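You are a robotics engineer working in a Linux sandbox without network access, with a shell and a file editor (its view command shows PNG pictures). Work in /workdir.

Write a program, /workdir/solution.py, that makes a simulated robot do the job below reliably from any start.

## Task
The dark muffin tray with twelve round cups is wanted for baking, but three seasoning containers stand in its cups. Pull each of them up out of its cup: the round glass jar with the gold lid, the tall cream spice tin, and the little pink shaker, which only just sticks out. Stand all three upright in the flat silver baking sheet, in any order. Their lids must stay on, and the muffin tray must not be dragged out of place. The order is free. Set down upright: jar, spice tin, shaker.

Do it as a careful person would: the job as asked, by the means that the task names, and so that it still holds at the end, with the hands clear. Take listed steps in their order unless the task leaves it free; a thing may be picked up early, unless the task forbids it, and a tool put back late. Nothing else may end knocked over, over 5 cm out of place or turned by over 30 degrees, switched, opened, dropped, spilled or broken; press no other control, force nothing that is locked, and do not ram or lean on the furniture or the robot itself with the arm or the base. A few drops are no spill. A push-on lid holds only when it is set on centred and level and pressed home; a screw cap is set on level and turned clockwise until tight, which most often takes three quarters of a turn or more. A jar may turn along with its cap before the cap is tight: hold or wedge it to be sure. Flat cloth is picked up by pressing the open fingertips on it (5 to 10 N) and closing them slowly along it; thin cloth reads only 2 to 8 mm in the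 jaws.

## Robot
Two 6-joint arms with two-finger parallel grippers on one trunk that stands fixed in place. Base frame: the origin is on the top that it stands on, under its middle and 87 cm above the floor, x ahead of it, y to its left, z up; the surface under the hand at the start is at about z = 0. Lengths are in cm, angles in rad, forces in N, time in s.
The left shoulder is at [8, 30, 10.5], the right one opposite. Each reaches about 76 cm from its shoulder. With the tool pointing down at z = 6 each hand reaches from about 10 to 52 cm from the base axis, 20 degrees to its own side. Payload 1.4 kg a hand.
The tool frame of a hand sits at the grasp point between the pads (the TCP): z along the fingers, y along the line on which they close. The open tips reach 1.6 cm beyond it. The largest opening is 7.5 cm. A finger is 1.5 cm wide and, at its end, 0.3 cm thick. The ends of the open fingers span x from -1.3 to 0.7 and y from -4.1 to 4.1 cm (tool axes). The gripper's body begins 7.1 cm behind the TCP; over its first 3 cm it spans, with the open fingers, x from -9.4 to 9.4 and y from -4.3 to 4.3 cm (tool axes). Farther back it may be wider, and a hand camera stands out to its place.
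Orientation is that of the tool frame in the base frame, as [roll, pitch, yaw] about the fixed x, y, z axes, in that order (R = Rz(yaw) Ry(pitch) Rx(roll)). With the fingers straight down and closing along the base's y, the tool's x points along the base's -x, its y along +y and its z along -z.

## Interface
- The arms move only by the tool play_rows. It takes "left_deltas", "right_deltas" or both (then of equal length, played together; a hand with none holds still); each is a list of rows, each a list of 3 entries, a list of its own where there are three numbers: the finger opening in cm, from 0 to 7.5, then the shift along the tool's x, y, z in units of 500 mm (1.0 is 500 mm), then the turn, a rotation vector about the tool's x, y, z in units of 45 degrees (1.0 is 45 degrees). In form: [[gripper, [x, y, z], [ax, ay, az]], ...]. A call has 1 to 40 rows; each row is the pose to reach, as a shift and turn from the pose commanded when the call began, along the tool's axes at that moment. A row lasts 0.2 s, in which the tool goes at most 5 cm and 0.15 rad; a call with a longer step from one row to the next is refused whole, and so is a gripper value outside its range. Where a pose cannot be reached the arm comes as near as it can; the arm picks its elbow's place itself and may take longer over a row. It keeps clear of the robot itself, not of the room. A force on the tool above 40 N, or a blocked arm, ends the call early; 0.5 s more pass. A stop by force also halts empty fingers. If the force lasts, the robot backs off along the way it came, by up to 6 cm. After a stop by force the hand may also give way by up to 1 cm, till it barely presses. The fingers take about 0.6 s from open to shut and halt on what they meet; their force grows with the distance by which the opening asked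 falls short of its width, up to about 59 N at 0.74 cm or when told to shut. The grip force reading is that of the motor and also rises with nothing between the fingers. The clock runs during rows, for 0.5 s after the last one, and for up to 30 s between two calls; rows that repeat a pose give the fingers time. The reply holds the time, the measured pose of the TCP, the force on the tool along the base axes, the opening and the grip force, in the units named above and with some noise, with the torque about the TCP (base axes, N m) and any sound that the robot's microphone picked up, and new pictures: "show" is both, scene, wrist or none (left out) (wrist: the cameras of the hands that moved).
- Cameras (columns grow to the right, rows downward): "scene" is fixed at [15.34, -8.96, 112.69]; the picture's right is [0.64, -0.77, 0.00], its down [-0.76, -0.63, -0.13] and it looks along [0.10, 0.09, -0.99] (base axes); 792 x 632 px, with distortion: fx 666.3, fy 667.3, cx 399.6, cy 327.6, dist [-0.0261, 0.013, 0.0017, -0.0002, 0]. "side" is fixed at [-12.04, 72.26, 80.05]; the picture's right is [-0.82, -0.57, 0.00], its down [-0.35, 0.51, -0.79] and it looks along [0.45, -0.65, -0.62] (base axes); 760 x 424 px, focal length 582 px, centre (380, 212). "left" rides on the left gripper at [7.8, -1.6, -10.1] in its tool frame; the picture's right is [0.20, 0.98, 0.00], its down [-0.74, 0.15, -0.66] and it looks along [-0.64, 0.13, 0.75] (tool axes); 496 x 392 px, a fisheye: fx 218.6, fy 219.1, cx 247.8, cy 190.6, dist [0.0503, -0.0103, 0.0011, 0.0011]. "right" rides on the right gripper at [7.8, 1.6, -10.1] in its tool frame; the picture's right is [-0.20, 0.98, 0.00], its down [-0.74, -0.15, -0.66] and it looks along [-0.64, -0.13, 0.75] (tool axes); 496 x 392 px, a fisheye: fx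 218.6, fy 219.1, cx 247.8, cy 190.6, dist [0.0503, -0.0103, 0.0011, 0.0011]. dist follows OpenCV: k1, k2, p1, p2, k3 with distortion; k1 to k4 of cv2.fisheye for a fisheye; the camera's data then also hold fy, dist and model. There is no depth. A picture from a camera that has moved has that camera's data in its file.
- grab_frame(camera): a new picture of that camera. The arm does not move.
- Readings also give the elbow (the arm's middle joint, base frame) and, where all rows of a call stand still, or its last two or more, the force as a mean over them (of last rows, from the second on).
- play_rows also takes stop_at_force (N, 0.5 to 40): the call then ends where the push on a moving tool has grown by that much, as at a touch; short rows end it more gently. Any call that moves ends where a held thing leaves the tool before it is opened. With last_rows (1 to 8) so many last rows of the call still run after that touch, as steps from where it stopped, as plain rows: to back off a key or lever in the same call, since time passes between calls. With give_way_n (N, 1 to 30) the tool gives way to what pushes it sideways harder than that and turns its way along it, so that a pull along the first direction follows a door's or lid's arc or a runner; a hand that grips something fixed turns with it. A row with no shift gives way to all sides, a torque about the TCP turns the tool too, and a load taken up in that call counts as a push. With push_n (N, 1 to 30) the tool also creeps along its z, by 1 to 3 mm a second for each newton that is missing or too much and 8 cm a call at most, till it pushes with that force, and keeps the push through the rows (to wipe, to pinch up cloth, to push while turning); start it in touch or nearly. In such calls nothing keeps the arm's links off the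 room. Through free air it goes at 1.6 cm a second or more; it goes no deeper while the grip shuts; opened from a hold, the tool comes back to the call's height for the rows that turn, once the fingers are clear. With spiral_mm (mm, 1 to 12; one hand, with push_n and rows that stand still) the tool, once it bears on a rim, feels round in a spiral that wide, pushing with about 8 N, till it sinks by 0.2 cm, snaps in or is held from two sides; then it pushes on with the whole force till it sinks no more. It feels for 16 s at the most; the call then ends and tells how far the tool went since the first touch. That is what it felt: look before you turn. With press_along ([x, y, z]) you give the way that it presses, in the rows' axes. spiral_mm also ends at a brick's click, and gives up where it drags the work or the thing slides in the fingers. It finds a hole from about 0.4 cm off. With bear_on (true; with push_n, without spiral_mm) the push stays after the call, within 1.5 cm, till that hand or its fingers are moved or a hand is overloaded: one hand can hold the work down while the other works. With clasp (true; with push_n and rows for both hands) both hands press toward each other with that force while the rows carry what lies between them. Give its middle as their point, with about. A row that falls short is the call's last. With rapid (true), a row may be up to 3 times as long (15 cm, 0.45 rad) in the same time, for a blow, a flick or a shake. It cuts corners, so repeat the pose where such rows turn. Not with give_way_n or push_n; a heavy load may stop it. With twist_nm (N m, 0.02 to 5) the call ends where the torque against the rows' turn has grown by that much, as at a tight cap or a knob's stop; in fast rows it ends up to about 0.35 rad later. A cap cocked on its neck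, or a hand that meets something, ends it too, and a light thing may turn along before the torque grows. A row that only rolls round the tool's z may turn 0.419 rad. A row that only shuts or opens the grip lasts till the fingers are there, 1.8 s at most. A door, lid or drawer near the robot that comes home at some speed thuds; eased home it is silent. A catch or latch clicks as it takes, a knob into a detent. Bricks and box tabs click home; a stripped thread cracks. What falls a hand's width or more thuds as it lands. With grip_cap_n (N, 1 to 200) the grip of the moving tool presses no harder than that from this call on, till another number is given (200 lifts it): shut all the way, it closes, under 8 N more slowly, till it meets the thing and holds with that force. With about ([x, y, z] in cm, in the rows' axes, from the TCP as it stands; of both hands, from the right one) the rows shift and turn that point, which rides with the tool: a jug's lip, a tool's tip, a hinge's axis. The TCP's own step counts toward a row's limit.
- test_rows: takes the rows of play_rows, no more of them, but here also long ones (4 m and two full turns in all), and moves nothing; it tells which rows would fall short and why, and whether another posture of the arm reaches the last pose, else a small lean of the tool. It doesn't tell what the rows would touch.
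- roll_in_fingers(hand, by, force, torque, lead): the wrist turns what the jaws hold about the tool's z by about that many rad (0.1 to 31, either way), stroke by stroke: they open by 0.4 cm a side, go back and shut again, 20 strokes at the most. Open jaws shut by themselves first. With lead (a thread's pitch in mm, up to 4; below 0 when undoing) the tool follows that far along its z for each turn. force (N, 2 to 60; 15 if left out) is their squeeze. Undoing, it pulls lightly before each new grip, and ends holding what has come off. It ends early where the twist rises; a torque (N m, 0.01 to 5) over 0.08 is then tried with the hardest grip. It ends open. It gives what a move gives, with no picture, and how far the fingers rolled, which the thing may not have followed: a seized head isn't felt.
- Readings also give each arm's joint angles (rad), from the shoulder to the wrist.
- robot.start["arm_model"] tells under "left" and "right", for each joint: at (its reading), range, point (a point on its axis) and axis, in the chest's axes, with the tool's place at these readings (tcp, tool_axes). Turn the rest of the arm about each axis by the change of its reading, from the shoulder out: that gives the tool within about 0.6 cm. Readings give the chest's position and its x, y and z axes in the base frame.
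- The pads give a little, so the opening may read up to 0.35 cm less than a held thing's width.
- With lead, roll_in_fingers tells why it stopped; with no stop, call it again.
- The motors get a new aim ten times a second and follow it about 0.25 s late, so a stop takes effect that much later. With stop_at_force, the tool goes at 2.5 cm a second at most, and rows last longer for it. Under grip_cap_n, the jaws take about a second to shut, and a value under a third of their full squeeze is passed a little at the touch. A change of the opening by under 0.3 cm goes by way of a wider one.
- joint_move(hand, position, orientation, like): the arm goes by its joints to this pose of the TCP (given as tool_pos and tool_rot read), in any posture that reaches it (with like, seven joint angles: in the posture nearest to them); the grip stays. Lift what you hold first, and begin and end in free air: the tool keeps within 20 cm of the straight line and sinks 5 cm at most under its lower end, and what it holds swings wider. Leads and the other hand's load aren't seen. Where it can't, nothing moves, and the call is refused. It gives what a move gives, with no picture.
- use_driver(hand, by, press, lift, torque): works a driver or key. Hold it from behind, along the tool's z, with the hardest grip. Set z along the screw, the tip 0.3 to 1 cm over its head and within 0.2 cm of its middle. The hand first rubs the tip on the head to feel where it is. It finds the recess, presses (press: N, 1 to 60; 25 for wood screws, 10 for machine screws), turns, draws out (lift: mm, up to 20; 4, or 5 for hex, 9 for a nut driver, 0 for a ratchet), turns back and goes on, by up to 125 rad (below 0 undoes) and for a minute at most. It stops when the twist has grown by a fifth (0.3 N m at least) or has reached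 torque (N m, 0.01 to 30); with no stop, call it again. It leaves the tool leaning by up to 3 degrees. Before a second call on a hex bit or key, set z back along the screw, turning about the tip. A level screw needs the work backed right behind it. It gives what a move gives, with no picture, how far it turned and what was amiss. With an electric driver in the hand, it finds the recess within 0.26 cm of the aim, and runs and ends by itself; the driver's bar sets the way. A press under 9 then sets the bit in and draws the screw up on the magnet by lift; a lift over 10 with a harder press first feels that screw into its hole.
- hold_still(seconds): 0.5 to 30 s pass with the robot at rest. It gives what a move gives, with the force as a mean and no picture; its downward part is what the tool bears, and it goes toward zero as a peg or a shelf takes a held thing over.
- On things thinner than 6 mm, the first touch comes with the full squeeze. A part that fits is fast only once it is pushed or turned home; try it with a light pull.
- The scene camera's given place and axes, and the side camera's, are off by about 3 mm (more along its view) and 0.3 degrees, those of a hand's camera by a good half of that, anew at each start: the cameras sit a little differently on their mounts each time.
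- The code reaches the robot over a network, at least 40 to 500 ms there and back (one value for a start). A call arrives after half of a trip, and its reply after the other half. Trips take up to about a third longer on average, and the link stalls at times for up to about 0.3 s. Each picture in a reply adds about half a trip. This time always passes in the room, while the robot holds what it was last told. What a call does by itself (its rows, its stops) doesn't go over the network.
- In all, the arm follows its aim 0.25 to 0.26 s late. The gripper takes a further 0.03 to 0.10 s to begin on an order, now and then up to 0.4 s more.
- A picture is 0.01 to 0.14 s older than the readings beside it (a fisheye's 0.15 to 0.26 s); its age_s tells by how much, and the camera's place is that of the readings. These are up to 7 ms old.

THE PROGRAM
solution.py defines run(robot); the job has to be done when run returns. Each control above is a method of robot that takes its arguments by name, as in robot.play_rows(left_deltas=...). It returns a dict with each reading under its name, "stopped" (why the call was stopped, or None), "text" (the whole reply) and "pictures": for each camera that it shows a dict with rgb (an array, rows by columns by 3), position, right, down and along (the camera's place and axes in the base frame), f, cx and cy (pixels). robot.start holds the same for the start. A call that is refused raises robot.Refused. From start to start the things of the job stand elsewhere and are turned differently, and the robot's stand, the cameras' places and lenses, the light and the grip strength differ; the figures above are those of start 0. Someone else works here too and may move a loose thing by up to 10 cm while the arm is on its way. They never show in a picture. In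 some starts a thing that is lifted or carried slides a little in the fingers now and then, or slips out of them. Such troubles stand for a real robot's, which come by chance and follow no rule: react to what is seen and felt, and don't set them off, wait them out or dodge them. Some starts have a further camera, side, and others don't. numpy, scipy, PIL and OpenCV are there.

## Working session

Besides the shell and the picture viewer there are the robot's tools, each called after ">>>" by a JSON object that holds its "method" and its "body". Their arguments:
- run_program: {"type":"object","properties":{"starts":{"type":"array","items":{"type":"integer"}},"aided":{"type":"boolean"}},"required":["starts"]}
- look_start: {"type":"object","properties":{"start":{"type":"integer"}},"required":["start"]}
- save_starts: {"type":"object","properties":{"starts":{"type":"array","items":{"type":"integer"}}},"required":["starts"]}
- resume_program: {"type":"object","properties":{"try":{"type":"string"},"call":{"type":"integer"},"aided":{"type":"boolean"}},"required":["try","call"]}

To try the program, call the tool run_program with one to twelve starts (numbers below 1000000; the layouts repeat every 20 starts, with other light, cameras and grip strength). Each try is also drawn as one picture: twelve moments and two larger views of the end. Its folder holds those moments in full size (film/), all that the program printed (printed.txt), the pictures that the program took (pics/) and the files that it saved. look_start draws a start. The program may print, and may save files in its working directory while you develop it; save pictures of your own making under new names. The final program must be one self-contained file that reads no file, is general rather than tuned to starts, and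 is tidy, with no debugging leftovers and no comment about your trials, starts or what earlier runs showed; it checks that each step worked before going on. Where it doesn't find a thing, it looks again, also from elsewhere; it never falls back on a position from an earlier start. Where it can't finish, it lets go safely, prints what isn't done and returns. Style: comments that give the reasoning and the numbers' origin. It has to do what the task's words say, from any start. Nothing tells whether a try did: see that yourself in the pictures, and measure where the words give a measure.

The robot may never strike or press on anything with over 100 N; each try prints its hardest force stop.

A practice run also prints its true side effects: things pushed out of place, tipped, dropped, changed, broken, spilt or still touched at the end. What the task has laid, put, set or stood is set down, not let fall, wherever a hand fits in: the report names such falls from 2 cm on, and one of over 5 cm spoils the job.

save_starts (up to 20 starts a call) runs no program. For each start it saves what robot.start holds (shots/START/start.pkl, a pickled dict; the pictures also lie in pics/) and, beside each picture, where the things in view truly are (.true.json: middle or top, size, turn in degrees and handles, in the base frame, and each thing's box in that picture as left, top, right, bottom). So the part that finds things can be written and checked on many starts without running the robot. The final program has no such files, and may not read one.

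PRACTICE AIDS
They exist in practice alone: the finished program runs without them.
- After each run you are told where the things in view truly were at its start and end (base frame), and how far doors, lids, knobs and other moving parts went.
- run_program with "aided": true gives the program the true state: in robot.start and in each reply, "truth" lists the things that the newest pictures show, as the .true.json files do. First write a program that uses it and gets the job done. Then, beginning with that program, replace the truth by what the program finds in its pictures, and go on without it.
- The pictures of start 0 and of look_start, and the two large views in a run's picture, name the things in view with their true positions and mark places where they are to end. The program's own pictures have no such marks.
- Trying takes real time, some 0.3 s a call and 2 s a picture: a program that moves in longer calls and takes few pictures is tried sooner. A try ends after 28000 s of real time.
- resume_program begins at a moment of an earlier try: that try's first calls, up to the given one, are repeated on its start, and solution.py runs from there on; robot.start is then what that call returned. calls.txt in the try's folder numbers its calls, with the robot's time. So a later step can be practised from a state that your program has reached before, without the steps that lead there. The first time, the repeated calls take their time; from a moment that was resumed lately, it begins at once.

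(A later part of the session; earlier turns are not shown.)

```bash
cd /workdir && cat src/p2_vision.py
```

```text
# ------------------------------------------------------------------ pictures and outlines

def sample(image, pixels):
    """The image's values at these pixels, interpolated; zero outside it."""
    flat = np.float32(np.clip(pixels, -10, 5000)).reshape(-1, 2)
    padded = np.concatenate([flat, np.zeros((-len(flat) % 1024, 2), np.float32)]).reshape(-1, 1024, 2)
    values = cv2.remap(image, padded, None, cv2.INTER_LINEAR).reshape((-1,) + image.shape[2:])
    return values[:len(flat)].reshape(pixels.shape[:-1] + image.shape[2:])


def edge_field(rgb):
    """Each pixel's edge as contrast times (cos, sin) of twice its direction, in units of the picture's grain.

    The doubled angle makes light-to-dark and dark-to-light the same, and lets clutter average to zero.
    """
    smooth = cv2.GaussianBlur(np.float32(rgb), (0, 0), 0.9)
    level = cv2.GaussianBlur(smooth.mean(2), (0, 0), 6)[..., None] + 25
    gx, gy = cv2.Scharr(smooth, -1, 1, 0) / level, cv2.Scharr(smooth, -1, 0, 1) / level
    tensor = np.dstack([(gx * gx - gy * gy).sum(2), 2 * (gx * gy).sum(2)])
    contrast = np.sqrt(np.linalg.norm(tensor, axis=2))
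    grain = max(np.median(contrast[rgb.max(2) > 12]), 0.15)
    return tensor / (contrast[..., None] + 1e-6) / np.float32(grain)


def saturated(edges):
    """So that a faint edge counts nearly as much as a glaring one, and grain hardly at all."""
    contrast = np.linalg.norm(edges, axis=-1, keepdims=True)
    return edges * contrast / (contrast ** 2 + 9)


class Picture:
    """One camera's picture with its lens and place. `covered` marks the pixels that show the robot."""

    def __init__(self, data):
        self.rgb = np.asarray(data["rgb"])
        axes = np.stack([data["right"], data["down"], data["along"]], -1)
        self.pose = Pose(np.array(data["position"], float), Rotation.from_matrix(axes).as_matrix())
        self.focal = np.array([data["f"], data.get("fy", data["f"])])
        self.centre = np.array([data["cx"], data["cy"]])
        self.dist, self.fisheye = data.get("dist"), data.get("model") == "fisheye"
        self.edges = edge_field(self.rgb)
        self.covered = np.ones(self.rgb.shape[:2], np.uint8)
        self.covered[4:-4, 4:-4] = 0
        if self.fisheye:
            # The picture ends in a black circle, which is no edge of anything.
            rows, columns = np.indices(self.covered.shape)
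            self.covered[np.hypot(columns - self.centre[0], rows - self.centre[1]) > 1.12 * self.focal[0]] = 1
        self.blurred = {}

    @cached_property
    def tint(self):
        """Lightness, redness and yellowness as log ratios to the white counter, which undoes a colour cast."""
        logs = np.log(cv2.GaussianBlur(np.float32(self.rgb), (0, 0), 1.2) + 4)
        light = logs.mean(2)
        low, high = np.percentile(light, (80, 93))       # the counter is the largest bright thing in view
        red, green, blue = np.moveaxis(logs - np.median(logs[(light >= low) & (light <= high)], 0), -1, 0)
        return np.dstack([(red + green + blue) / 3, red - green, (red + green) / 2 - blue])

    def project(self, points):
        x, y, z = np.moveaxis(self.pose.local(points), -1, 0)
        if self.fisheye:
            off_axis = np.hypot(x, y) + 1e-9
            angle = np.arctan2(off_axis, z)
            scale = angle * np.polyval([*self.dist[::-1], 1], np.minimum(angle, 1.3) ** 2) / off_axis
            u, v = x * scale, y * scale
        else:
            u, v = x / np.maximum(z, 1), y / np.maximum(z, 1)
            if self.dist is not None:
                k1, k2, p1, p2, k3 = self.dist
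                r2 = np.minimum(u * u + v * v, 1.5)
                radial = 1 + r2 * (k1 + r2 * (k2 + r2 * k3))
                u, v = (u * radial + 2 * p1 * u * v + p2 * (r2 + 2 * u * u),
                        v * radial + 2 * p2 * u * v + p1 * (r2 + 2 * v * v))
        return np.stack([u, v], -1) * self.focal + self.centre

    def cover(self, corners, margin):
        """Mark the convex body with these corners as robot, with a margin in pixels."""
        hull = cv2.convexHull(np.int32(np.clip(self.project(corners), -3000, 3000)))
        cv2.fillConvexPoly(self.covered, hull, 1)
        cv2.polylines(self.covered, [np.concatenate([hull, hull[:1]])], True, 1, 2 * margin)
        self.blurred = {}

    def shows(self, points):
        return sample(1 - self.covered, self.project(points)) > 0

    def evidence(self, blur):
        """The saturated edges, smeared so that an outline that is a few pixels off still feels them."""
        if blur not in self.blurred:
            field_ = saturated(self.edges) * (1 - self.covered)[..., None]
            self.blurred[blur] = cv2.GaussianBlur(field_, (0, 0), blur) * np.float32(np.hypot(1, blur / 1.5))
        return self.blurred[blur]


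PIECE = 0.02         # a piece of edge is two points this close: a place and a direction
EDGE_STEP = 0.3      # from piece to piece, on a container


def edges_along(corners, step, closed=False):
    """Short pieces (pairs of points) spaced along a polyline."""
    corners = np.array(corners, float)
    if closed:
        corners = np.concatenate([corners, corners[:1]])
    run = np.concatenate([[0], np.cumsum(np.linalg.norm(np.diff(corners, axis=0), axis=1))])
    count = max(int(run[-1] / step), 2)
    at = (np.arange(count)[:, None] + 0.5) * run[-1] / count + (0, PIECE)
    return np.stack([np.interp(at, run, corners[:, k]) for k in range(3)], -1)


def rounded(half, corner, z, step, middle=(0, 0)):
    """Pieces along a level rectangle with round corners; a circle where the corners meet."""
    angle = (np.arange(48) + 0.5) * np.pi / 24
    ring = np.stack([np.cos(angle), np.sin(angle)], -1)
    ring = ring * corner + np.sign(ring) * (np.array(half) - corner) + middle
    return edges_along(np.column_stack([ring, np.full(48, z)]), step, closed=True)


TRAY_OUTLINE = np.concatenate([rounded(TRAY_HALF, TRAY_CORNER, TRAY_TOP, 0.8)]
                              + [rounded((CUP_RIM, CUP_RIM), CUP_RIM, TRAY_TOP, 0.8, cup) for cup in CUPS])
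# The sheet shows three lines: the two sides of its rolled rim, and the sheen where its wall meets its floor.
SHEET_OUTLINE = np.concatenate([rounded(np.subtract(SHEET_HALF, inset), SHEET_CORNER - inset, z, 0.8)
                                for inset, z in ((0.1, 1.7), (0.55, 1.8), (1.4, 0.7))])


@dataclass
class Shape:
    """How a container looks. Each piece of edge and each dab of colour has the normals of its faces."""
    pieces: np.ndarray
    normals: np.ndarray      # two for each piece; zero where it always shows
    dabs: np.ndarray
    dab_normals: np.ndarray
    on_lid: np.ndarray


def box_edges(half, bottom, top, step):
    low, high = np.array([-half[0], -half[1], bottom]), np.array([half[0], half[1], top])
    for i, j in itertools.combinations(range(3), 2):
        for side_i, side_j in itertools.product((-1, 1), repeat=2):
            ends = np.array([low, high])
            ends[:, i], ends[:, j] = (high if side_i > 0 else low)[i], (high if side_j > 0 else low)[j]
            pieces = edges_along(ends, step)
            yield pieces, np.broadcast_to([side_i * np.eye(3)[i], side_j * np.eye(3)[j]], pieces.shape)


def jar_edges(kind, step):
    """The jar's edges for a camera that lies along its x."""
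    radius, seam = kind.half[0], kind.height - kind.lid
    wall = 0.25           # the glass is this thick, and its foot is rounded by as much
    for r, z, facing in ((radius, kind.height, 1), (radius, seam, 0), (radius - wall, 0.05, -1)):
        pieces = rounded((r, r), r, z, step)
        outward = pieces[:, 0] * (1, 1, 0) / r
        yield pieces, np.stack([outward, outward * (not facing) + UP * facing], 1)
    # A line of sight grazes it 75 degrees round from a hand's camera and 90 from afar.
    for r, bottom, top in ((radius, 0.6, seam - 1.1), (radius - wall, 0.6, seam - 1.1), (radius, seam, kind.height)):
        for angle in (-82 * DEG, 82 * DEG):
            pieces = edges_along([(r * np.cos(angle), r * np.sin(angle), z) for z in (bottom, top)],
                                 step if r == radius else 2 * step)
            yield pieces, np.zeros(pieces.shape)


def shape_of(kind, step=EDGE_STEP):
    seam = kind.height - kind.lid
    if kind.is_round:
        parts = list(jar_edges(kind, step))
    else:
        # The lid's underside and the body's top are hidden in the seam.
        body = [(p, n) for p, n in box_edges(kind.half, 0, seam, step) if n[0, 1, 2] <= 0]
        lid = [(p, n if n[0, 1, 2] >= 0 else n[:, [0, 0]])
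               for p, n in box_edges(np.add(kind.half, kind.brim), seam, kind.height, step)]
        parts = body + lid
    spread = [np.array((u, v)) for u in (-0.55, 0, 0.55) for v in (-0.55, 0, 0.55)]
    dabs = [((*(s * kind.half), kind.height), UP) for s in spread]
    for normal in ((1, 0, 0), (-1, 0, 0), (0, 1, 0), (0, -1, 0)):
        dabs += [((*(np.add(normal[:2], np.array(normal[1::-1]) * u / 2) * kind.half), seam * (0.55 + v / 2)), normal)
                 for u, v in spread]
    return Shape(*(np.concatenate(column) for column in zip(*parts)),
                 *(np.array(column, float) for column in zip(*dabs)), np.arange(len(dabs)) < len(spread))


SHAPES = {kind: shape_of(kind) for kind in KINDS}


def facing(kind, pose, eye):
    """The pose itself, but the round jar turned about its axis toward the camera."""
    if not kind.is_round:
        return pose
    sight = ((eye - pose.at)[..., None, :] @ pose.axes)[..., 0, :]
    return Pose(pose.at, pose.axes @ about_z(np.arctan2(sight[..., 1], sight[..., 0])))


def turned_to(points, normals, pose, eye):
    """Cosines between faces' normals and the way to the camera, for a shape in one or many poses."""
    sight = (eye - pose.at)[..., None, :] @ pose.axes - points
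    return (sight * normals).sum(-1) / np.linalg.norm(sight, axis=-1)


def edges_shown(pieces, normals, pose, eye):
    """An edge shows where a face that ends in it looks toward the camera. A face that is seen
    almost edge-on counts as turned away, or its two edges would both claim one line in the picture."""
    cosines = np.maximum(*(turned_to(pieces[:, 0], normals[:, k], pose, eye) for k in (0, 1)))
    return (cosines > 0.08) | ~normals.any((1, 2))


def thing_outline(kind, pose, eye):
    """The edges that a thing shows to a camera at `eye`, in the base frame."""
    shape, pose = SHAPES[kind], facing(kind, pose, eye)
    return placed(pose, shape.pieces[edges_shown(shape.pieces, shape.normals, pose, eye)])


def placed(pose, pieces):
    return pieces @ pose.axes.T + pose.at


def unhidden(picture, points, world):
    """Which of these points neither a container nor the tray hides from the camera."""
    sight = picture.pose.at - points
    reach = np.linalg.norm(sight, axis=-1, keepdims=True)
    steps = np.minimum(np.arange(0.5, 30, 0.7)[:, None, None], reach)
    free = from_things(world, points + steps * sight / reach).min(0) > 0.15
    # A line of sight that begins under the tray's top has to leave by a cup's mouth, or beside the tray.
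    sunk = points[:, 2] < TRAY_TOP - 0.05
    exit_ = world.tray.local(points + sight * ((TRAY_TOP - points[:, 2]) / np.maximum(sight[:, 2], 1e-3))[:, None])
    start = world.tray.local(points)
    cup = CUPS[np.linalg.norm(start[:, None, :2] - CUPS, axis=2).argmin(1)]
    by_mouth = np.linalg.norm(exit_[:, :2] - cup, axis=1) < CUP_RIM - 0.1
    beside = (outside(start, TRAY_HALF) > 0) & (outside(exit_, TRAY_HALF) > 0)
    return free & (~sunk | by_mouth | beside)


def in_view(picture, pieces, world):
    return pieces[picture.shows(pieces[:, 0]) & unhidden(picture, pieces[:, 0], world)]


# ------------------------------------------------------------------ fitting outlines

def nudge(change, frame):
    """The rigid motions that shift by change[:3] and turn by change[3:], in a frame's axes and about its place."""
    return frame @ Pose(change[..., :3], turned(change[..., 3:])) @ frame.inverse()


def normals_of(pixels):
    """For pieces in a picture: the unit normal, and the cosine and sine of twice its angle."""
    along = pixels[..., 1, :] - pixels[..., 0, :]
    along = along / (np.linalg.norm(along, axis=-1, keepdims=True) + 1e-9)
    normal = np.stack([along[..., 1], -along[..., 0]], -1)
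    return normal, np.stack([normal[..., 0] ** 2 - normal[..., 1] ** 2, 2 * normal[..., 0] * normal[..., 1]], -1)


def pixels_of(picture, pieces, poses):
    return picture.project(poses.place(pieces.reshape(-1, 3))).reshape(len(poses.at), -1, 2, 2)


def agreement(picture, pieces, poses, blur):
    """How well each piece of an outline lies on an edge, in each of many poses."""
    pixels = pixels_of(picture, pieces, poses)
    return (sample(picture.evidence(blur), pixels[:, :, 0]) * normals_of(pixels)[1]).sum(-1)


def nearest_edges(picture, pieces, motions, window):
    """For each piece: the offset along its normal to the best edge within the window, that edge's
    contrast, and how far along the normal the further motions take the piece, compared with the first."""
    pixels = pixels_of(picture, pieces, motions)
    here, (normal, doubled) = pixels[0, :, 0], normals_of(pixels[0])
    offsets = np.arange(-window - 0.5, window + 0.6, 0.25)
    profile = (sample(picture.edges, here[:, None] + offsets[:, None] * normal[:, None]) * doubled[:, None]).sum(-1)
    profile = gaussian_filter1d(profile, 1.5, axis=1, mode="nearest")
    offset = offsets[profile.argmax(1)]
    usable = (np.abs(offset) <= window) & (sample(1 - picture.covered, here) > 0)
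    return offset, profile.max(1) * usable, ((pixels[1:, :, 0] - here) * normal).sum(-1).T


@dataclass
class Match:
    motion: Pose              # takes the outline to where the pictures show it
    support: float            # share of the outline that then lies on an edge
    information: np.ndarray   # inverse covariance of the motion, from the pictures alone


def align(views, frame, spread, tries=1200):
    """Move outlines, given as (picture, pieces), rigidly onto the pictures' edges.

    `spread` is how far they are likely to be off: three shifts and three turns, in `frame`.
    A random search that narrows down finds the right edges, and least squares settles on them.
    """
    spread, random = np.array(spread, float), np.random.default_rng(0)
    total = sum(len(pieces) for _, pieces in views)
    views = [(picture, pieces) for picture, pieces in views if len(pieces)]
    if total < 15:
        return Match(nudge(np.zeros(6), frame), 0.0, np.zeros((6, 6)))
    best = np.zeros((1, 6))
    for blur, width, count in ((4, 1.0, tries), (3, 0.35, tries // 2), (2, 0.16, tries // 3), (1.2, 0.08, tries // 3)):
        trial = np.concatenate([best, best[random.integers(len(best), size=count)] + width * random.normal(size=(count, 6))])
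        motions = nudge(trial * spread, frame)
        score = np.concatenate([agreement(picture, pieces[::total // 200 + 1], motions, blur)
                                for picture, pieces in views], 1).mean(1)
        best = trial[np.argsort(0.004 * (trial ** 2).sum(1) - score)[:int(4 * blur)]]
    change, small = best[0], 1e-3
    for window in (3.0, 3.0, 2.0, 2.0, 1.5, 1.5):
        motions = nudge(change * spread + small * np.eye(7, 6, -1), frame)
        offset, contrast, moved = (np.concatenate(column) for column in
                                   zip(*(nearest_edges(picture, pieces, motions, window) for picture, pieces in views)))
        found = contrast > 2
        # Neighbouring pieces err alike, so each counts as a measurement good to 2 pixels only.
        weight = found * contrast ** 2 / (contrast ** 2 + 16) / (1 + (2.5 * offset / window) ** 2) / 2 ** 2
        information = (moved.T * weight) @ moved / small ** 2
        change = change + np.linalg.solve(information * np.outer(spread, spread) + np.eye(6),
                                          spread * (moved.T @ (weight * offset)) / small - change)
    return Match(nudge(change * spread, frame), np.mean(found & (np.abs(offset) <= 1.25)), information)


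def cover_own_hand(picture, tool, opening=None):
    """Mark the gripper's body in a hand camera's picture and, given their opening, the fingers."""
    picture.cover(tool.place(np.array(list(itertools.product((1.2, -9.4), (-5, 0, 5), (-7.1, -11, -25))))), 4)
    for finger in finger_corners(opening) if opening is not None else ():
        picture.cover(tool.place(finger), 5)


def cover_arm(picture, arm, tool):
    """Mark an arm and its hand in a fixed camera's picture."""
    links, radii = arm.arm_balls(arm.solve(tool)[2])
    balls = np.concatenate([arm.hand_balls(), arm.finger_balls(FULL_OPENING)])
    for centre, radius in zip(np.concatenate([links, tool.place(balls[:, :3])]), np.concatenate([radii, balls[:, 3] + 1])):
        depth = picture.pose.local(centre)[2]
        if depth > 20:
            picture.cover(centre[None], int(picture.focal[0] * radius / depth))


# ------------------------------------------------------------------ finding the tray and the sheet

def flat_candidates(picture, outline, count=4):
    """The likeliest poses of a flat outline anywhere on the counter, by correlation in a view from above."""
    cell, corner = 0.5, np.array([-10.0, -90.0])
    x, y = np.meshgrid(np.arange(0, 100, cell / 2), np.arange(0, 180, cell / 2))
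    plane = np.stack([x + corner[0], y + corner[1], np.full(x.shape, outline[:, 0, 2].mean())], -1)
    shown = cv2.erode(np.uint8(picture.shows(plane)), np.ones((5, 5), np.uint8))
    if not shown.any():
        return []
    edges = saturated(edge_field(sample(picture.rgb, picture.project(plane)))) * shown[..., None]
    # Each piece in view also costs a little, or a half-hidden match would lose against clutter in full view.
    layers = cv2.GaussianBlur(np.dstack([edges, np.float32(-0.15) * shown]), (0, 0), 1.8)[::2, ::2]
    yaws, reach, scores = np.arange(0, 180, 2.5) * DEG, 50, []
    for yaw in yaws:
        pieces = (outline @ about_z(yaw).T)[..., :2] / cell
        column, row = np.int32(np.round(pieces[:, 0]).T) + reach
        kernel = np.zeros((2 * reach + 1, 2 * reach + 1, 3), np.float32)
        np.add.at(kernel, (row, column), np.column_stack([normals_of(pieces)[1], np.ones(len(pieces))]))
        scores.append(sum(cv2.filter2D(layers[..., k], -1, kernel[..., k], borderType=cv2.BORDER_CONSTANT) for k in range(3)))
    scores, found = np.array(scores), []
    for _ in range(count):
        turn, row, column = np.unravel_index(scores.argmax(), scores.shape)
        found.append(standing(corner[0] + column * cell, corner[1] + row * cell, 0, yaws[turn]))
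        scores[:, max(row - 5, 0):row + 6, max(column - 5, 0):column + 7] = -np.inf
    return found


def find_flat(pictures, outline, expected=None, apart_from=None):
    """The pose of the tray or the sheet, or None, from the first of these pictures that shows it well."""
    def fitted(picture, guess):
        pieces = placed(guess, outline)
        pieces = pieces[picture.shows(pieces[:, 0])]
        share = len(pieces) / len(outline)
        # A straight edge or two would fit in many places; and the two can't lie within each other.
        if share < 0.3 or apart_from and np.linalg.norm(guess.at - apart_from.at) < 1.6 * TRAY_HALF[1]:
            return 0, None
        motion = align([(picture, pieces)], guess, (0.4, 0.4, 0, 0, 0, 0.015), 300).motion
        fit = agreement(picture, pieces, motion[None], 0.6).mean()
        # A true match reaches 0.75 to 0.95; the tray against itself, one row of cups out, up to 0.65.
        return ((fit - 0.5) * share if fit > 0.68 else 0), motion @ guess

    for picture in pictures:
        guesses = ([expected] if expected else []) + flat_candidates(picture, outline)
        score, pose = max((fitted(picture, guess) for guess in guesses), key=lambda fit: fit[0], default=(0, None))
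        if score > 0:
            # Both look the same when turned half round.
            return pose @ standing(0, 0, 0, np.pi) if expected and pose.axes[:, 0] @ expected.axes[:, 0] < 0 else pose
    return None


# ------------------------------------------------------------------ finding the containers

SURE = 0.95      # of edge support plus 0.4 times colour share: no need to search on


def looks_like(kind, tint, on_lid):
    """Whether tints (lightness, redness, yellowness) could be this container's; loose, for shade and sheen."""
    light, red, yellow = np.moveaxis(tint, -1, 0)
    if kind is JAR:
        return np.where(on_lid, (yellow > 0.4) & (red < 0.35), (red < 0.06) & (yellow < 0.4))
    if kind is TIN:
        return (yellow > 0.12) & (red < 0.3 * yellow + 0.04) & (light + yellow > -0.6)
    return np.where(on_lid, (light > -0.6) & (yellow < 0.35), (red > 0.25) & (light > -1.4))


def explained(picture, kind, poses, blur, stride=1):
    """For many poses of a thing: the pixels of edge that its outline finds, less a share of its length."""
    shape, eye = SHAPES[kind], picture.pose.at
    poses, pieces = facing(kind, poses, eye), shape.pieces[::stride]
    pixels = pixels_of(picture, pieces, poses)
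    length = np.linalg.norm(pixels[:, :, 1] - pixels[:, :, 0], axis=-1) * stride * EDGE_STEP / PIECE
    length *= edges_shown(pieces, shape.normals[::stride], poses, eye) * (sample(1 - picture.covered, pixels[:, :, 0]) > 0)
    return (length * ((sample(picture.evidence(blur), pixels[:, :, 0]) * normals_of(pixels)[1]).sum(-1) - 0.35)).sum(1)


def likeness(picture, kind, poses, blur, stride=3):
    """For many poses of a thing: how well its edges and its colours fit the picture, each up to 1."""
    shape, eye = SHAPES[kind], picture.pose.at
    poses = facing(kind, poses, eye)
    pieces, normals = shape.pieces[::stride], shape.normals[::stride]
    shown = edges_shown(pieces, normals, poses, eye)
    edges = (agreement(picture, pieces, poses, blur) * shown).sum(1) / np.maximum(shown.sum(1), 1)
    dabs = poses.place(shape.dabs)
    weight = np.maximum(turned_to(shape.dabs, shape.dab_normals, poses, eye) - 0.25, 0) * picture.shows(dabs)
    right = looks_like(kind, sample(picture.tint, picture.project(dabs)), shape.on_lid)
    return edges, (right * weight).sum(1) / (weight.sum(1) + 1e-6)


def at_rest(kind, middles, axes, world):
    """Poses with the thing's middle over these places and with these axes, lowered onto what is below."""
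    poses = Pose(middles * (1, 1, 0) - axes[..., 2] * kind.height / 2, axes)
    points = poses.place(skin(kind))
    return poses.shifted(UP * (ground_height(world, points) - points[..., 2]).max(-1)[:, None])


def attitudes(kind, tilts):
    """Axes of a thing that leans by these angles, in every direction and on either of its sides."""
    axes = []
    for tilt in tilts:
        whole_turn = 360 if tilt else 1 if kind.is_round else 180
        for side in (0, 90) if tilt and not kind.is_round else (0,):
            axes += list(about_z(np.arange(0, whole_turn, 15) * DEG) @ turned((0, tilt * DEG, 0)) @ about_z(side * DEG))
    return np.array(axes)


def guesses_at(kind, places, tilts, world):
    axes = attitudes(kind, tilts)
    return at_rest(kind, np.repeat(places, len(axes), 0), np.tile(axes, (len(places), 1, 1)), world)


def refine(pictures, kind, guess, world, spread, axes=np.eye(3), tries=400):
    """Fit a thing near a guess. Returns its pose, and the shares of its edges and of its colours that fit."""
    for share in (1.0, 0.6):        # twice, as other edges may have come into view
        views = [(p, in_view(p, thing_outline(kind, guess, p.pose.at), world.without(kind))) for p in pictures]
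        match = align(views, Pose(middle_of(kind, guess).at, axes), np.multiply(spread, share), tries)
        guess, tries = match.motion @ guess, tries // 4
    colours = [likeness(picture, kind, guess[None], 1.2)[1][0] for picture, _ in views]
    return guess, match.support, np.average(colours, weights=[len(pieces) + 1e-6 for _, pieces in views])


def best_guesses(pictures, kind, guesses, count, blur=3, handicap=0.0):
    """The few best of many poses, leaving out near twins."""
    score = np.concatenate([
        np.mean([edges + 0.4 * colours for edges, colours in (likeness(p, kind, guesses[k:k + 2000], blur) for p in pictures)], 0)
        for k in range(0, len(guesses.at), 2000)]) - handicap
    return best_of(kind, guesses, score, count)


def best_of(kind, guesses, score, count):
    ends, best = np.concatenate([guesses.at, guesses.at + guesses.axes[..., 2] * kind.height], 1), []
    for _ in range(count):
        pick = score.argmax()
        if np.isfinite(score[pick]):
            best.append(guesses[pick])
        alike = kind.is_round | (np.abs(guesses.axes[..., 0] @ guesses.axes[pick][:, 0]) > 0.9)
        score[alike & (np.linalg.norm(ends - ends[pick], axis=1) < 1.2)] = -np.inf
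    return best


def odd_places(picture, kind, world, count=150):
    """Places where a picture shows a patch that stands out from its surroundings in this thing's colours."""
    x, y = (grid.ravel() for grid in np.meshgrid(np.arange(5, 70, 0.8), np.arange(-70, 75, 0.8)))
    places = np.column_stack([x, y, 0 * x])
    surround = np.dstack([cv2.resize(median_filter(channel[::4, ::4], 21), channel.shape[::-1])
                          for channel in np.moveaxis(picture.tint, -1, 0)])
    odd = np.linalg.norm((picture.tint - surround) * (0.5, 3, 2), axis=2)
    odd = odd * (looks_like(kind, picture.tint, True) | looks_like(kind, picture.tint, False)) * (1 - picture.covered)
    odd = cv2.GaussianBlur(np.float32(np.minimum(odd, 0.5)), (0, 0), 4)
    points = places + UP * (ground_height(world, places) + kind.half[0] * 1.5)[:, None]
    score = sample(odd, picture.project(points)) * unhidden(picture, points + UP * 3, world.without(kind))
    if kind in world.things:       # what falls stays near
        score = score / (1 + (np.linalg.norm(places - world.things[kind].at * (1, 1, 0), axis=1) / 20) ** 2)
    return places[np.argsort(-score)[:count]]


def find_thing(pictures, kind, world):
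    """A container's pose, or None. It is sought where it was, then in the cups, then anywhere and anyhow."""
    def judged(guesses, spread):
        fits = [refine(pictures, kind, guess, world, spread) for guess in guesses]
        fits = [(support + 0.4 * colours, pose) for pose, support, colours in fits
                if support > 0.45 and colours > 0.3 and from_things(world.without(kind), middle_of(kind, pose).at) > 0]
        return max(fits, key=lambda fit: fit[0], default=(0, None))

    upright, any_way = (0.3, 0.3, 0.05, 0.02, 0.02, 0.12), (0.5, 0.5, 0.4, 0.12, 0.12, 0.12)
    best = judged([world.things[kind]], upright) if kind in world.things else (0, None)
    if best[0] < SURE:
        cups = guesses_at(kind, world.tray.place(np.column_stack([CUPS, np.zeros(len(CUPS))])), (0,), world)
        best = max(best, judged(best_guesses(pictures, kind, cups, 3), upright), key=lambda fit: fit[0])
    if best[0] < SURE:
        places = odd_places(pictures[0], kind, world)
        for tilts, spread in (((0,), upright), ((90, 70, 45), any_way)):
            guesses = best_guesses(pictures, kind, guesses_at(kind, places, tilts, world), 8 if len(tilts) > 1 else 4)
            best = max(best, judged(guesses, spread), key=lambda fit: fit[0])
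    return best[1]


def pose_in_hand(picture, kind, tool, expected, world):
    """Where a held thing is now. Flat jaws let it only slide along them and swing about their closing line."""
    down, ahead, swing = (grid.ravel() for grid in np.meshgrid(
        np.arange(-0.6, 4.6, 0.3), np.arange(-1.5, 1.6, 0.5), np.arange(-56, 57, 7) * DEG))
    closing = tool.axes[:, 1]
    forward = np.cross(closing, UP) / np.linalg.norm(np.cross(closing, UP))
    frame = Pose(tool.backed(-PINCH).at, np.stack([forward, closing, np.cross(forward, closing)], -1))
    guesses = nudge(np.column_stack([ahead, 0 * down, -down, 0 * down, swing, 0 * down]), frame) @ expected
    guesses = best_of(kind, guesses, explained(picture, kind, guesses, 3, 2), 6)
    spread = (0.25, 0.08, 0.2, 0.015, 0.05, 0.015)
    fits = [refine([picture], kind, guess, world, spread, frame.axes)[0] for guess in [expected] + guesses]
    scores = np.array([explained(picture, kind, pose[None], 0.8)[0] - 40 * np.linalg.norm(turn_between(expected.axes, pose.axes))
                       for pose in fits])
    # An outline explains some 200 pixels of edge where it fits, and next to none after a slide.
    scores[0] += 70
    return fits[scores.argmax()]
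```

```bash
cd /workdir && cat src/p3_plan.py src/dev.py tw.py lib.py rs.py t_v.py
```

```text
# ------------------------------------------------------------------ planning

RESERVE = 0.7        # of reach, kept for the corrections that the hand's camera will ask for
TIGHT = 0.8          # least gap to anything that is not to be touched
ROOMY = 4.0          # gaps under this count against a plan
LOOK_BACK = 10.0     # the hand looks at a thing from this far back, with its tips still clear of it
CLEARANCE = 3.0      # under a carried thing: room to slide a little, but no height to fall from
STANDS = 20 * DEG    # a thing that leans more than this has toppled


def gaps(arm, tool, opening, world, fingers_low=False):
    """For tool poses: the reserve of reach, the wrist's yaw, and the least gap round arm and hand.

    With fingers_low the fingers may come close to the ground, and into a cup as they do round the shaker.
    """
    reserve, yaw, joints = arm.solve(arm.as_read(tool))
    links, link_radii = arm.arm_balls(joints)
    hand, fingers = arm.hand_balls(), arm.finger_balls(opening)
    centres = np.concatenate([links, tool.place(np.concatenate([hand, fingers])[:, :3])], -2)
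    radii = np.concatenate([link_radii, hand[:, 3], fingers[:, 3]])
    ground = from_ground(world, centres) + 0.5       # heights are better known than places
    if fingers_low:
        corners = tool.place(finger_corners(opening).reshape(-1, 3))
        clear = (corners[..., 2] - ground_height(world, corners, CUP_RIM)).min(-1) > 0.3
        ground[..., -len(fingers):] = np.where(clear, np.inf, 0)[..., None]
    gap = np.minimum(from_things(world, centres), ground)
    gap[..., len(link_radii):] = np.minimum(gap[..., len(link_radii):], from_robot(arm, centres[..., len(link_radii):, :]))
    return reserve, yaw, (gap - radii).min(-1)


def from_robot(arm, points):
    mast = np.hypot(points[..., 0], points[..., 1]) - MAST_RADIUS
    mount = np.hypot(points[..., 0] - arm.base[0], np.abs(points[..., 1]) - abs(arm.base[1])) - SHOULDER_RADIUS
    return np.minimum(mast, mount)


def strain(reserve, yaw, gap=ROOMY):
    """Cost of a pose: infinite where it won't do, and growing as reach or room run out."""
    cost = 0.4 * np.maximum(ROOMY - gap, 0) ** 2 + 0.5 * np.maximum(3 - reserve, 0) ** 2 + 3 * yaw ** 2
    return np.where((reserve > RESERVE) & (gap > TIGHT), cost, np.inf)


def lift_needed(world, points):
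    """How far a load with these points has to rise to be carried clear of the tray and the sheet's rim."""
    top = np.where(outside(world.tray.local(points), TRAY_HALF) < 2, TRAY_TOP, SHEET_TOP)
    return np.maximum(top + CLEARANCE - points[..., 2], 0).max(-1)


def lifted(kind, pose, world):
    return pose.shifted(UP * lift_needed(world, pose.place(skin(kind)))[..., None])


def station_cost(arm, kind, poses, grips, opening, world):
    """Cost of holding a thing in these poses, of coming or leaving along the fingers, and of lifting it."""
    tool = poses @ grips
    stations = [tool, tool.backed(LOOK_BACK / 2), tool.backed(LOOK_BACK), lifted(kind, poses, world) @ grips]
    return np.max([strain(*gaps(arm, station, opening, world, fingers_low=True)) for station in stations], 0)


def arc(arm, start, goal, share, bulges):
    """Tool poses at shares of the way round the arm's base; a row for each outward bulge in the middle."""
    swing = share * wrap(arm.bearing(goal.at) - arm.bearing(start.at))
    bearing = arm.bearing(start.at) + swing
    distance = (arm.distance(start.at) * (1 - share) + arm.distance(goal.at) * share
                + np.outer(bulges, np.sin(np.pi * share)))
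    at = np.stack([arm.base[0] + distance * np.cos(bearing), arm.base[1] + distance * np.sin(bearing),
                   0 * distance + start.at[2] * (1 - share) + goal.at[2] * share], -1)
    # The hand swings round with the arm; only what is left of its turn is spread over the way.
    rest = turn_between(start.axes, about_z(-swing[-1]) @ goal.axes)
    return Pose(at, np.broadcast_to(about_z(swing) @ turned(share[:, None] * rest) @ start.axes, at.shape + (3,)))


def route(arm, start, goal, opening, world, load=None):
    """The cost of the lowest and shortest roomy way between two tool poses, and that way or None.

    `load` is the points of a held thing, in tool axes.
    """
    share = np.linspace(0, 1, 41)
    ways = arc(arm, start, goal, np.clip((share - 0.06) / 0.88, 0, 1), (0, -5, 5, -10, 10, -16, -24))
    if load is not None:
        needed = ways.at[..., 2] + lift_needed(world, ways.place(load))
        needed = np.where(needed > ways.at[..., 2], needed, 0)
        smooth = uniform_filter1d(maximum_filter1d(np.maximum(needed, ways.at[..., 2].min()), 5), 5, mode="nearest")
        ways.at[:, 1:-1, 2] = np.maximum(ways.at[..., 2], smooth)[:, 1:-1]
    best_cost, best = np.inf, None
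    for rise, ramp in [(0, 1), *itertools.product((2, 4, 7, 10, 14), (0.06, 0.3))]:
        rise_cost = rise * (0.3 if load is None else 1.0)
        if rise_cost + 0.1 * np.linalg.norm(goal.at - start.at) >= best_cost:
            break
        raised = np.clip(np.minimum(share, 1 - share) / ramp, 0, 1)
        way = ways.shifted(UP * (raised * np.maximum(min(start.at[2], goal.at[2]) + rise - ways.at[..., 2], 0))[..., None])
        reserve, _, gap = gaps(arm, way, opening, world)
        if load is not None:
            points = way.place(load)
            gap = np.minimum(gap, np.minimum(from_things(world, points), from_robot(arm, points)).min(-1))
        cost = (0.1 * np.linalg.norm(np.diff(way.at, axis=1), axis=2).sum(1) + rise_cost
                + 1.5 * np.maximum(ROOMY - gap.min(1), 0) ** 2 + 2 * np.mean(np.maximum(ROOMY - gap, 0) ** 2, 1))
        # A way may begin in a tight place, as long as it gets no tighter.
        cost[(reserve.min(1) < min(RESERVE / 2, reserve[0, 0] - 0.1)) | (gap.min(1) < min(TIGHT, gap[0, 0] - 0.1))] = np.inf
        if cost.min() < best_cost:
            best_cost, best = cost.min(), way[cost.argmin()]
    return best_cost, best


@dataclass
class Move:
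    """How one thing gets from where it is to its spot."""
    cost: float
    kind: Kind
    arm: Linkage
    width: float       # of the thing between the jaws
    grip: Pose         # the tool, in the thing's frame
    spot: Pose = None  # the thing, set down

    @property
    def opening(self):
        return min(self.width + self.kind.play, FULL_OPENING)

    @property
    def load(self):
        return self.grip.inverse().place(skin(self.kind))


def grasps(arm, kind, world):
    """Ways for this arm to take hold of a thing, the easiest first, as moves that have no spot yet.

    The jaws close across the thing's axis. On a standing thing the fingers lean outward: pointing
    straight down, a hand reaches neither far nor high enough. A toppled thing is taken aslant from its
    lid's end, so that the hand comes from above both while it lies and once it stands.
    """
    pose = world.things[kind]
    # Pinched on its axis, a box has no cause to swing. The round jar needs the middle of the pads.
    depth = 0.0 if kind.is_round else PINCH
    if tilt_of(pose) < STANDS:
        rows = [(lean * DEG, kind.hold, depth) for lean in range(20, 61, 5)]
    else:
        rows = itertools.product(np.r_[-70:-19:10, 20:71:10] * DEG, (kind.hold, 0.68 * kind.height), (depth, depth + 0.7))
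    lean, hold, back = np.array(list(rows)).T
    heading = np.arange(0, 360, 15 if kind.is_round else 90) * DEG
    widths = 2 * np.where(np.abs(np.cos(heading)) > 0.5, kind.half[1], kind.half[0])
    grips = leaning(UP * hold[:, None, None], heading, lean[:, None]).backed(back[:, None, None])
    # The narrow way round leaves the jaws more play and gives the pads the broad faces.
    cost = (12 * (np.abs(lean) - kind.lean) ** 2 + np.abs(hold - kind.hold) + 3 * (back - depth))[:, None] + 3 * (widths - widths.min())
    for width in set(widths):
        opening = min(width + kind.play, FULL_OPENING)
        cost[:, widths == width] += station_cost(arm, kind, pose, grips[:, widths == width], opening, world.without(kind))
    moves = [Move(cost[row, column], kind, arm, widths[column], grips[row, column])
             for row, column in enumerate(cost.argmin(1)) if np.isfinite(cost[row, column])]
    return sorted(moves, key=lambda move: move.cost)


def sheet_spots(kind, world):
    """Places for a thing's foot on the sheet, and what speaks against each."""
    room = np.array(SHEET_FLOOR_HALF) - np.hypot(*kind.half) / (np.sqrt(2) if kind.is_round else 1) - 2.0
    grid = np.array([(u, v, SHEET_FLOOR) for u in np.linspace(-room[0], room[0], 13)
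                     for v in np.linspace(-room[1], room[1], 7)])
    spots = world.sheet.place(grid)
    cost = 0.5 * np.maximum(2.5 + outside(grid, room), 0) ** 2
    # The sheet may jut over the counter's edge, and weight out there would tip it. The counter is
    # sure to lie under the robot and under the middles of the sheet and the tray, so also between.
    borne = cv2.convexHull(np.float32([world.sheet.at[:2], world.tray.at[:2], (0, 40), (0, -40)]))
    beyond = np.array([-cv2.pointPolygonTest(borne, (float(x), float(y)), True) for x, y, _ in spots])
    cost += 0.1 * np.maximum(beyond, 0) ** 2
    apart = from_things(world, spots + UP * 2) - max(kind.half)
    return spots, np.where(apart > 2.5, cost + 0.3 * np.maximum(7 - apart, 0) ** 2, np.inf)


def releases(move, start, world, attitude=standing(0, 0, 0, 0), count=4):
    """The move with each of the few best spots to stand its thing on, coming from the place `start`."""
    spots, spot_cost = sheet_spots(move.kind, world)
    pointing = np.arctan2(move.grip.axes[1, 2], move.grip.axes[0, 2])
    yaws = move.arm.bearing(spots)[:, None] - pointing + np.arange(0, 360, 15) * DEG
    poses = standing(*spots.T[..., None], yaws) @ attitude
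    cost = (spot_cost + 0.1 * np.linalg.norm(spots - start, axis=1))[:, None] + 0 * yaws
    # Reach alone is quick to tell, so only the best by that get the full check.
    quick = cost + strain(*move.arm.solve(poses @ move.grip)[:2])
    picks = np.unravel_index(np.argsort(quick, axis=None)[:250], quick.shape)
    poses = poses[picks]
    cost = cost[picks] + station_cost(move.arm, move.kind, poses, move.grip, min(move.opening + 1, FULL_OPENING), world)
    found = []
    while len(found) < count and np.isfinite(cost.min()):
        found.append(replace(move, cost=move.cost + cost.min(), spot=poses[cost.argmin()]))
        cost[np.linalg.norm(poses.at - found[-1].spot.at, axis=1) < 5] = np.inf
    return found


def carry_route(move, start, world):
    """The cost of carrying the thing from the tool pose `start` to over its spot, and the way."""
    return route(move.arm, start, lifted(move.kind, move.spot, world) @ move.grip, move.width, world, move.load)


def with_best_route(moves, pose, world, tries=6):
    """Of these moves for a thing at `pose`, the easiest once the way between is counted too, or None."""
    best = None
    for move in sorted(moves, key=lambda move: move.cost):
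        if best and (move.cost >= best.cost or tries <= 0):
            break
        cost = carry_route(move, lifted(move.kind, pose, world) @ move.grip, world)[0]
        cost += move.cost - 0.1 * np.linalg.norm(move.spot.at - pose.at)      # the distance was in it already
        if cost < (best.cost if best else np.inf):
            best = replace(move, cost=cost)
        tries -= 1
    return best


def best_move(arms, kind, world):
    """The easiest way for one arm to stand a thing on the sheet, or None."""
    pose, others, moves = world.things[kind], world.without(kind), []
    for grasp in sorted((grasp for arm in arms for grasp in grasps(arm, kind, world)), key=lambda move: move.cost):
        if len(moves) >= 16:
            break
        moves += releases(grasp, pose.at, others)
    return with_best_route(moves, pose, others)


def plan(arms, kinds, world):
    """Moves for these things, in the order that gets most of them done, and that most easily."""
    options = [[]]
    for kind in kinds:
        move = best_move(arms, kind, world)
        if move:
            rest = [k for k in kinds if k is not kind]
            options.append([move] + plan(arms, rest, world.with_thing(kind, move.spot)))
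    return min(options, key=lambda moves: (-len(moves), sum(m.cost for m in moves)))
import pickle as _pickle, traceback as _tb, builtins as _b, time as _time
class Recorder:
    def __init__(s, robot):
        s._r=robot; s.start=robot.start; s.Refused=robot.Refused; s.log=[('start',{},s.pack(robot.start),'start')]; s.truth={}; s.tag=''; s.note(robot.start)
    def note(s,r):
        for t in r.get('truth',[]) or []: s.truth[t['name']]=t
    def pack(s,r):
        r=dict(r); r['pictures']={k:{**p,'rgb':cv2.imencode('.png',np.asarray(p['rgb']))[1]} for k,p in r.get('pictures',{}).items()}
        return r
    def __getattr__(s,name):
        f=getattr(s._r,name)
        def call(**kw):
            r=f(**kw); s.note(r); s.log.append((name,kw,s.pack(r),s.tag)); return r
        return call
_R=None
def dev_begin(robot):
    global _R; np.set_printoptions(suppress=True,linewidth=200); _R=Recorder(robot); return _R
def dev(*a):
    with open('detail.txt','a') as f: _b.print('%3d %-6s'%(len(_R.log)-1,_R.tag),*a,file=f)
def print(*a):
    dev('!!',*a); _b.print(*a)
def dev_tag(t): _R.tag=t
def dev_crash(): print(_tb.format_exc())
def dev_step(h,goal):
    r=h.reply; s=h.side
    dev(s[0],'t%.0f'%r['clock'],np.round(h.pose.at,1),'err',np.round(h.read.at-goal.at,2),'%.1f'%(np.linalg.norm(turn_between(goal.axes,h.read.axes))/DEG),'F',r[s+'_contact_force'],'op',r[s+'_opening'],'g',r[s+'_gripper_force'],r['stopped'] or '',r.get('sound','') or '')
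def dev_error(job,k,p):
    if NAMES[k.name] not in _R.truth: return ''
    tw=true_world(_R.truth); t=tw.things[k]; off=job.world.tray.at-tw.tray.at
    return 'TRUE d%s ang %d (tilt %d)'%(np.round(middle_of(k,p).at-middle_of(k,t).at-off,1),np.arccos(np.clip(p.axes[:,2]@t.axes[:,2],-1,1))/DEG,tilt_of(t)/DEG)
def dev_world(job):
    w=job.world; dev('tray',np.round(w.tray.at[:2],1),'sheet',np.round(w.sheet.at[:2],1),'%d'%(w.sheet.yaw/DEG))
    for k,p in w.things.items(): dev('  ',k.name,'UNSEEN' if k in job.unseen else '',np.round(p.at,1),'tilt %d'%(tilt_of(p)/DEG),dev_error(job,k,p))
def dev_end(job):
    _pickle.dump(_R.log,open('log.pkl','wb'))
# truth -> World helper (dev)
NAMES={'jar':'clove jar','spice tin':'flowered spice tin','shaker':'salt shaker'}
LIDS={'jar':'clove jar lid','spice tin':'spice tin lid','shaker':'salt shaker lid'}
def true_thing(T,k):
    t=T[NAMES[k.name]]; l=T.get(LIDS[k.name],t); c=np.array(t['centre']); d=np.array(l['centre'])-c
    tilt=t['tilt']*DEG; h=d[:2]/(np.linalg.norm(d[:2])+1e-9) if abs(np.linalg.norm(d)-k.height/2+(0.55 if k.is_round else 0))<.3 else np.zeros(2)
    z=np.r_[h*np.sin(tilt),np.cos(tilt)]; z/=np.linalg.norm(z)
    ax=np.cross(UP,z); R=turned(ax/(np.linalg.norm(ax)+1e-9)*np.arccos(z[2]))@about_z(t['yaw']*DEG)
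    return Pose(c-z*t['size'][2]/2,R)
def true_world(T, old=None):
    if isinstance(T,list): T={t['name']:t for t in T}
    f=lambda t: standing(t['centre'][0],t['centre'][1],0,t['yaw']*DEG)
    return World(f(T['muffin tin']), f(T['baking tray']), {k:true_thing(T,k) for k in KINDS if NAMES[k.name] in T})
import time,sys,glob,os
from cam import *
for _f in sorted(glob.glob('/workdir/src/p*.py')): exec(compile(open(_f).read(),_f,'exec'))
exec(open('/workdir/tw.py').read())
def tool_of(r,h): return Pose(np.array(r[h+'_tool_pos']),Rotation.from_euler('xyz',r[h+'_tool_rot']).as_matrix())
def draw(pic,sets,k=2,crop=None,gamma=0.75,cov=True):
    im=np.clip(255*(pic.rgb[:,:,::-1]/255.)**gamma,0,255).astype(np.uint8)
    im=cv2.resize(im,None,fx=k,fy=k,interpolation=cv2.INTER_CUBIC)
    if cov:
        cs,_=cv2.findContours(cv2.resize(pic.covered,None,fx=k,fy=k,interpolation=cv2.INTER_NEAREST),cv2.RETR_LIST,cv2.CHAIN_APPROX_SIMPLE); cv2.drawContours(im,cs,-1,(255,128,0),1)
    for P,col in sets:
        if P.ndim==3: P=P[:,0]
        for u,v in pic.project(P):
            if abs(u)<3000 and abs(v)<3000: cv2.circle(im,(int(round(((u+.5)*k-.5)*8)),int(round(((v+.5)*k-.5)*8))),8,col,-1,cv2.LINE_AA,3)
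    return im
def mosaic(ims,n,fn,w=None):
    if w: ims=[cv2.resize(i,(w,int(w*ims[0].shape[0]/ims[0].shape[1])),interpolation=cv2.INTER_AREA) for i in ims]
    while len(ims)%n: ims.append(np.zeros_like(ims[0]))
    cv2.imwrite(fn,np.vstack([np.hstack(ims[i:i+n]) for i in range(0,len(ims),n)]))
def loadlog(d):
    L=pickle.load(open(d+'/log.pkl','rb')); out=[]; T={}; last=None
    for name,kw,r,tag in L:
        for t in r.get('truth',[]) or []: T[t['name']]=t
        if 'left_tool_pos' in r: last=r
        out.append(dict(name=name,kw=kw,r=r,tag=tag,T=dict(T),state=last))
    return out
def getpic(e,c):
    p=dict(e['r']['pictures'][c]); p['rgb']=cv2.imdecode(p['rgb'],1); return Picture(p)
import sys,glob,re
for d in sorted(glob.glob('runs/%s_*'%sys.argv[1]),key=lambda d:int(d.split('start')[1])):
    o=''
    for l in open(d+'/detail.txt'):
        if '==' in l: w=l.split('==')[1].replace('spice ','').split(); o+=' | %s %s%s'%(w[0][:3],w[1][0],w[3])
        elif ' held ' in l:
            m=re.search(r'held \[(.*?)\] tilt (\d+)(?:.*\(tilt (\d+))?',l); o+=' %s:%s/%s'%(m[1].split()[2],m[2],m[3] or '')
        elif '!!' in l: o+=' !!'+l.split('!!')[1].strip()[:70]
        elif 'UNSEEN' in l: o+=' UNSEEN'
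    print(d[9:],o)
from lib import *
# usage: t_v.py run:call,call ... wrist crops + lid truth
ims=[]
for a in sys.argv[1:]:
    d,cs=a.split(':'); L=loadlog('runs/'+d)
    for c in map(int,cs.split(',')):
        e=L[c]; cam=e['kw']['camera']; im=draw(getpic(e,cam),[],2,cov=False,gamma=.65)[100:680,270:730]
        cv2.putText(im,'%s %d %s'%(d[9:],c,e['tag']),(5,20),0,.7,(0,255,255),2); ims.append(im)
mosaic(ims,4,'v/a.png')
```

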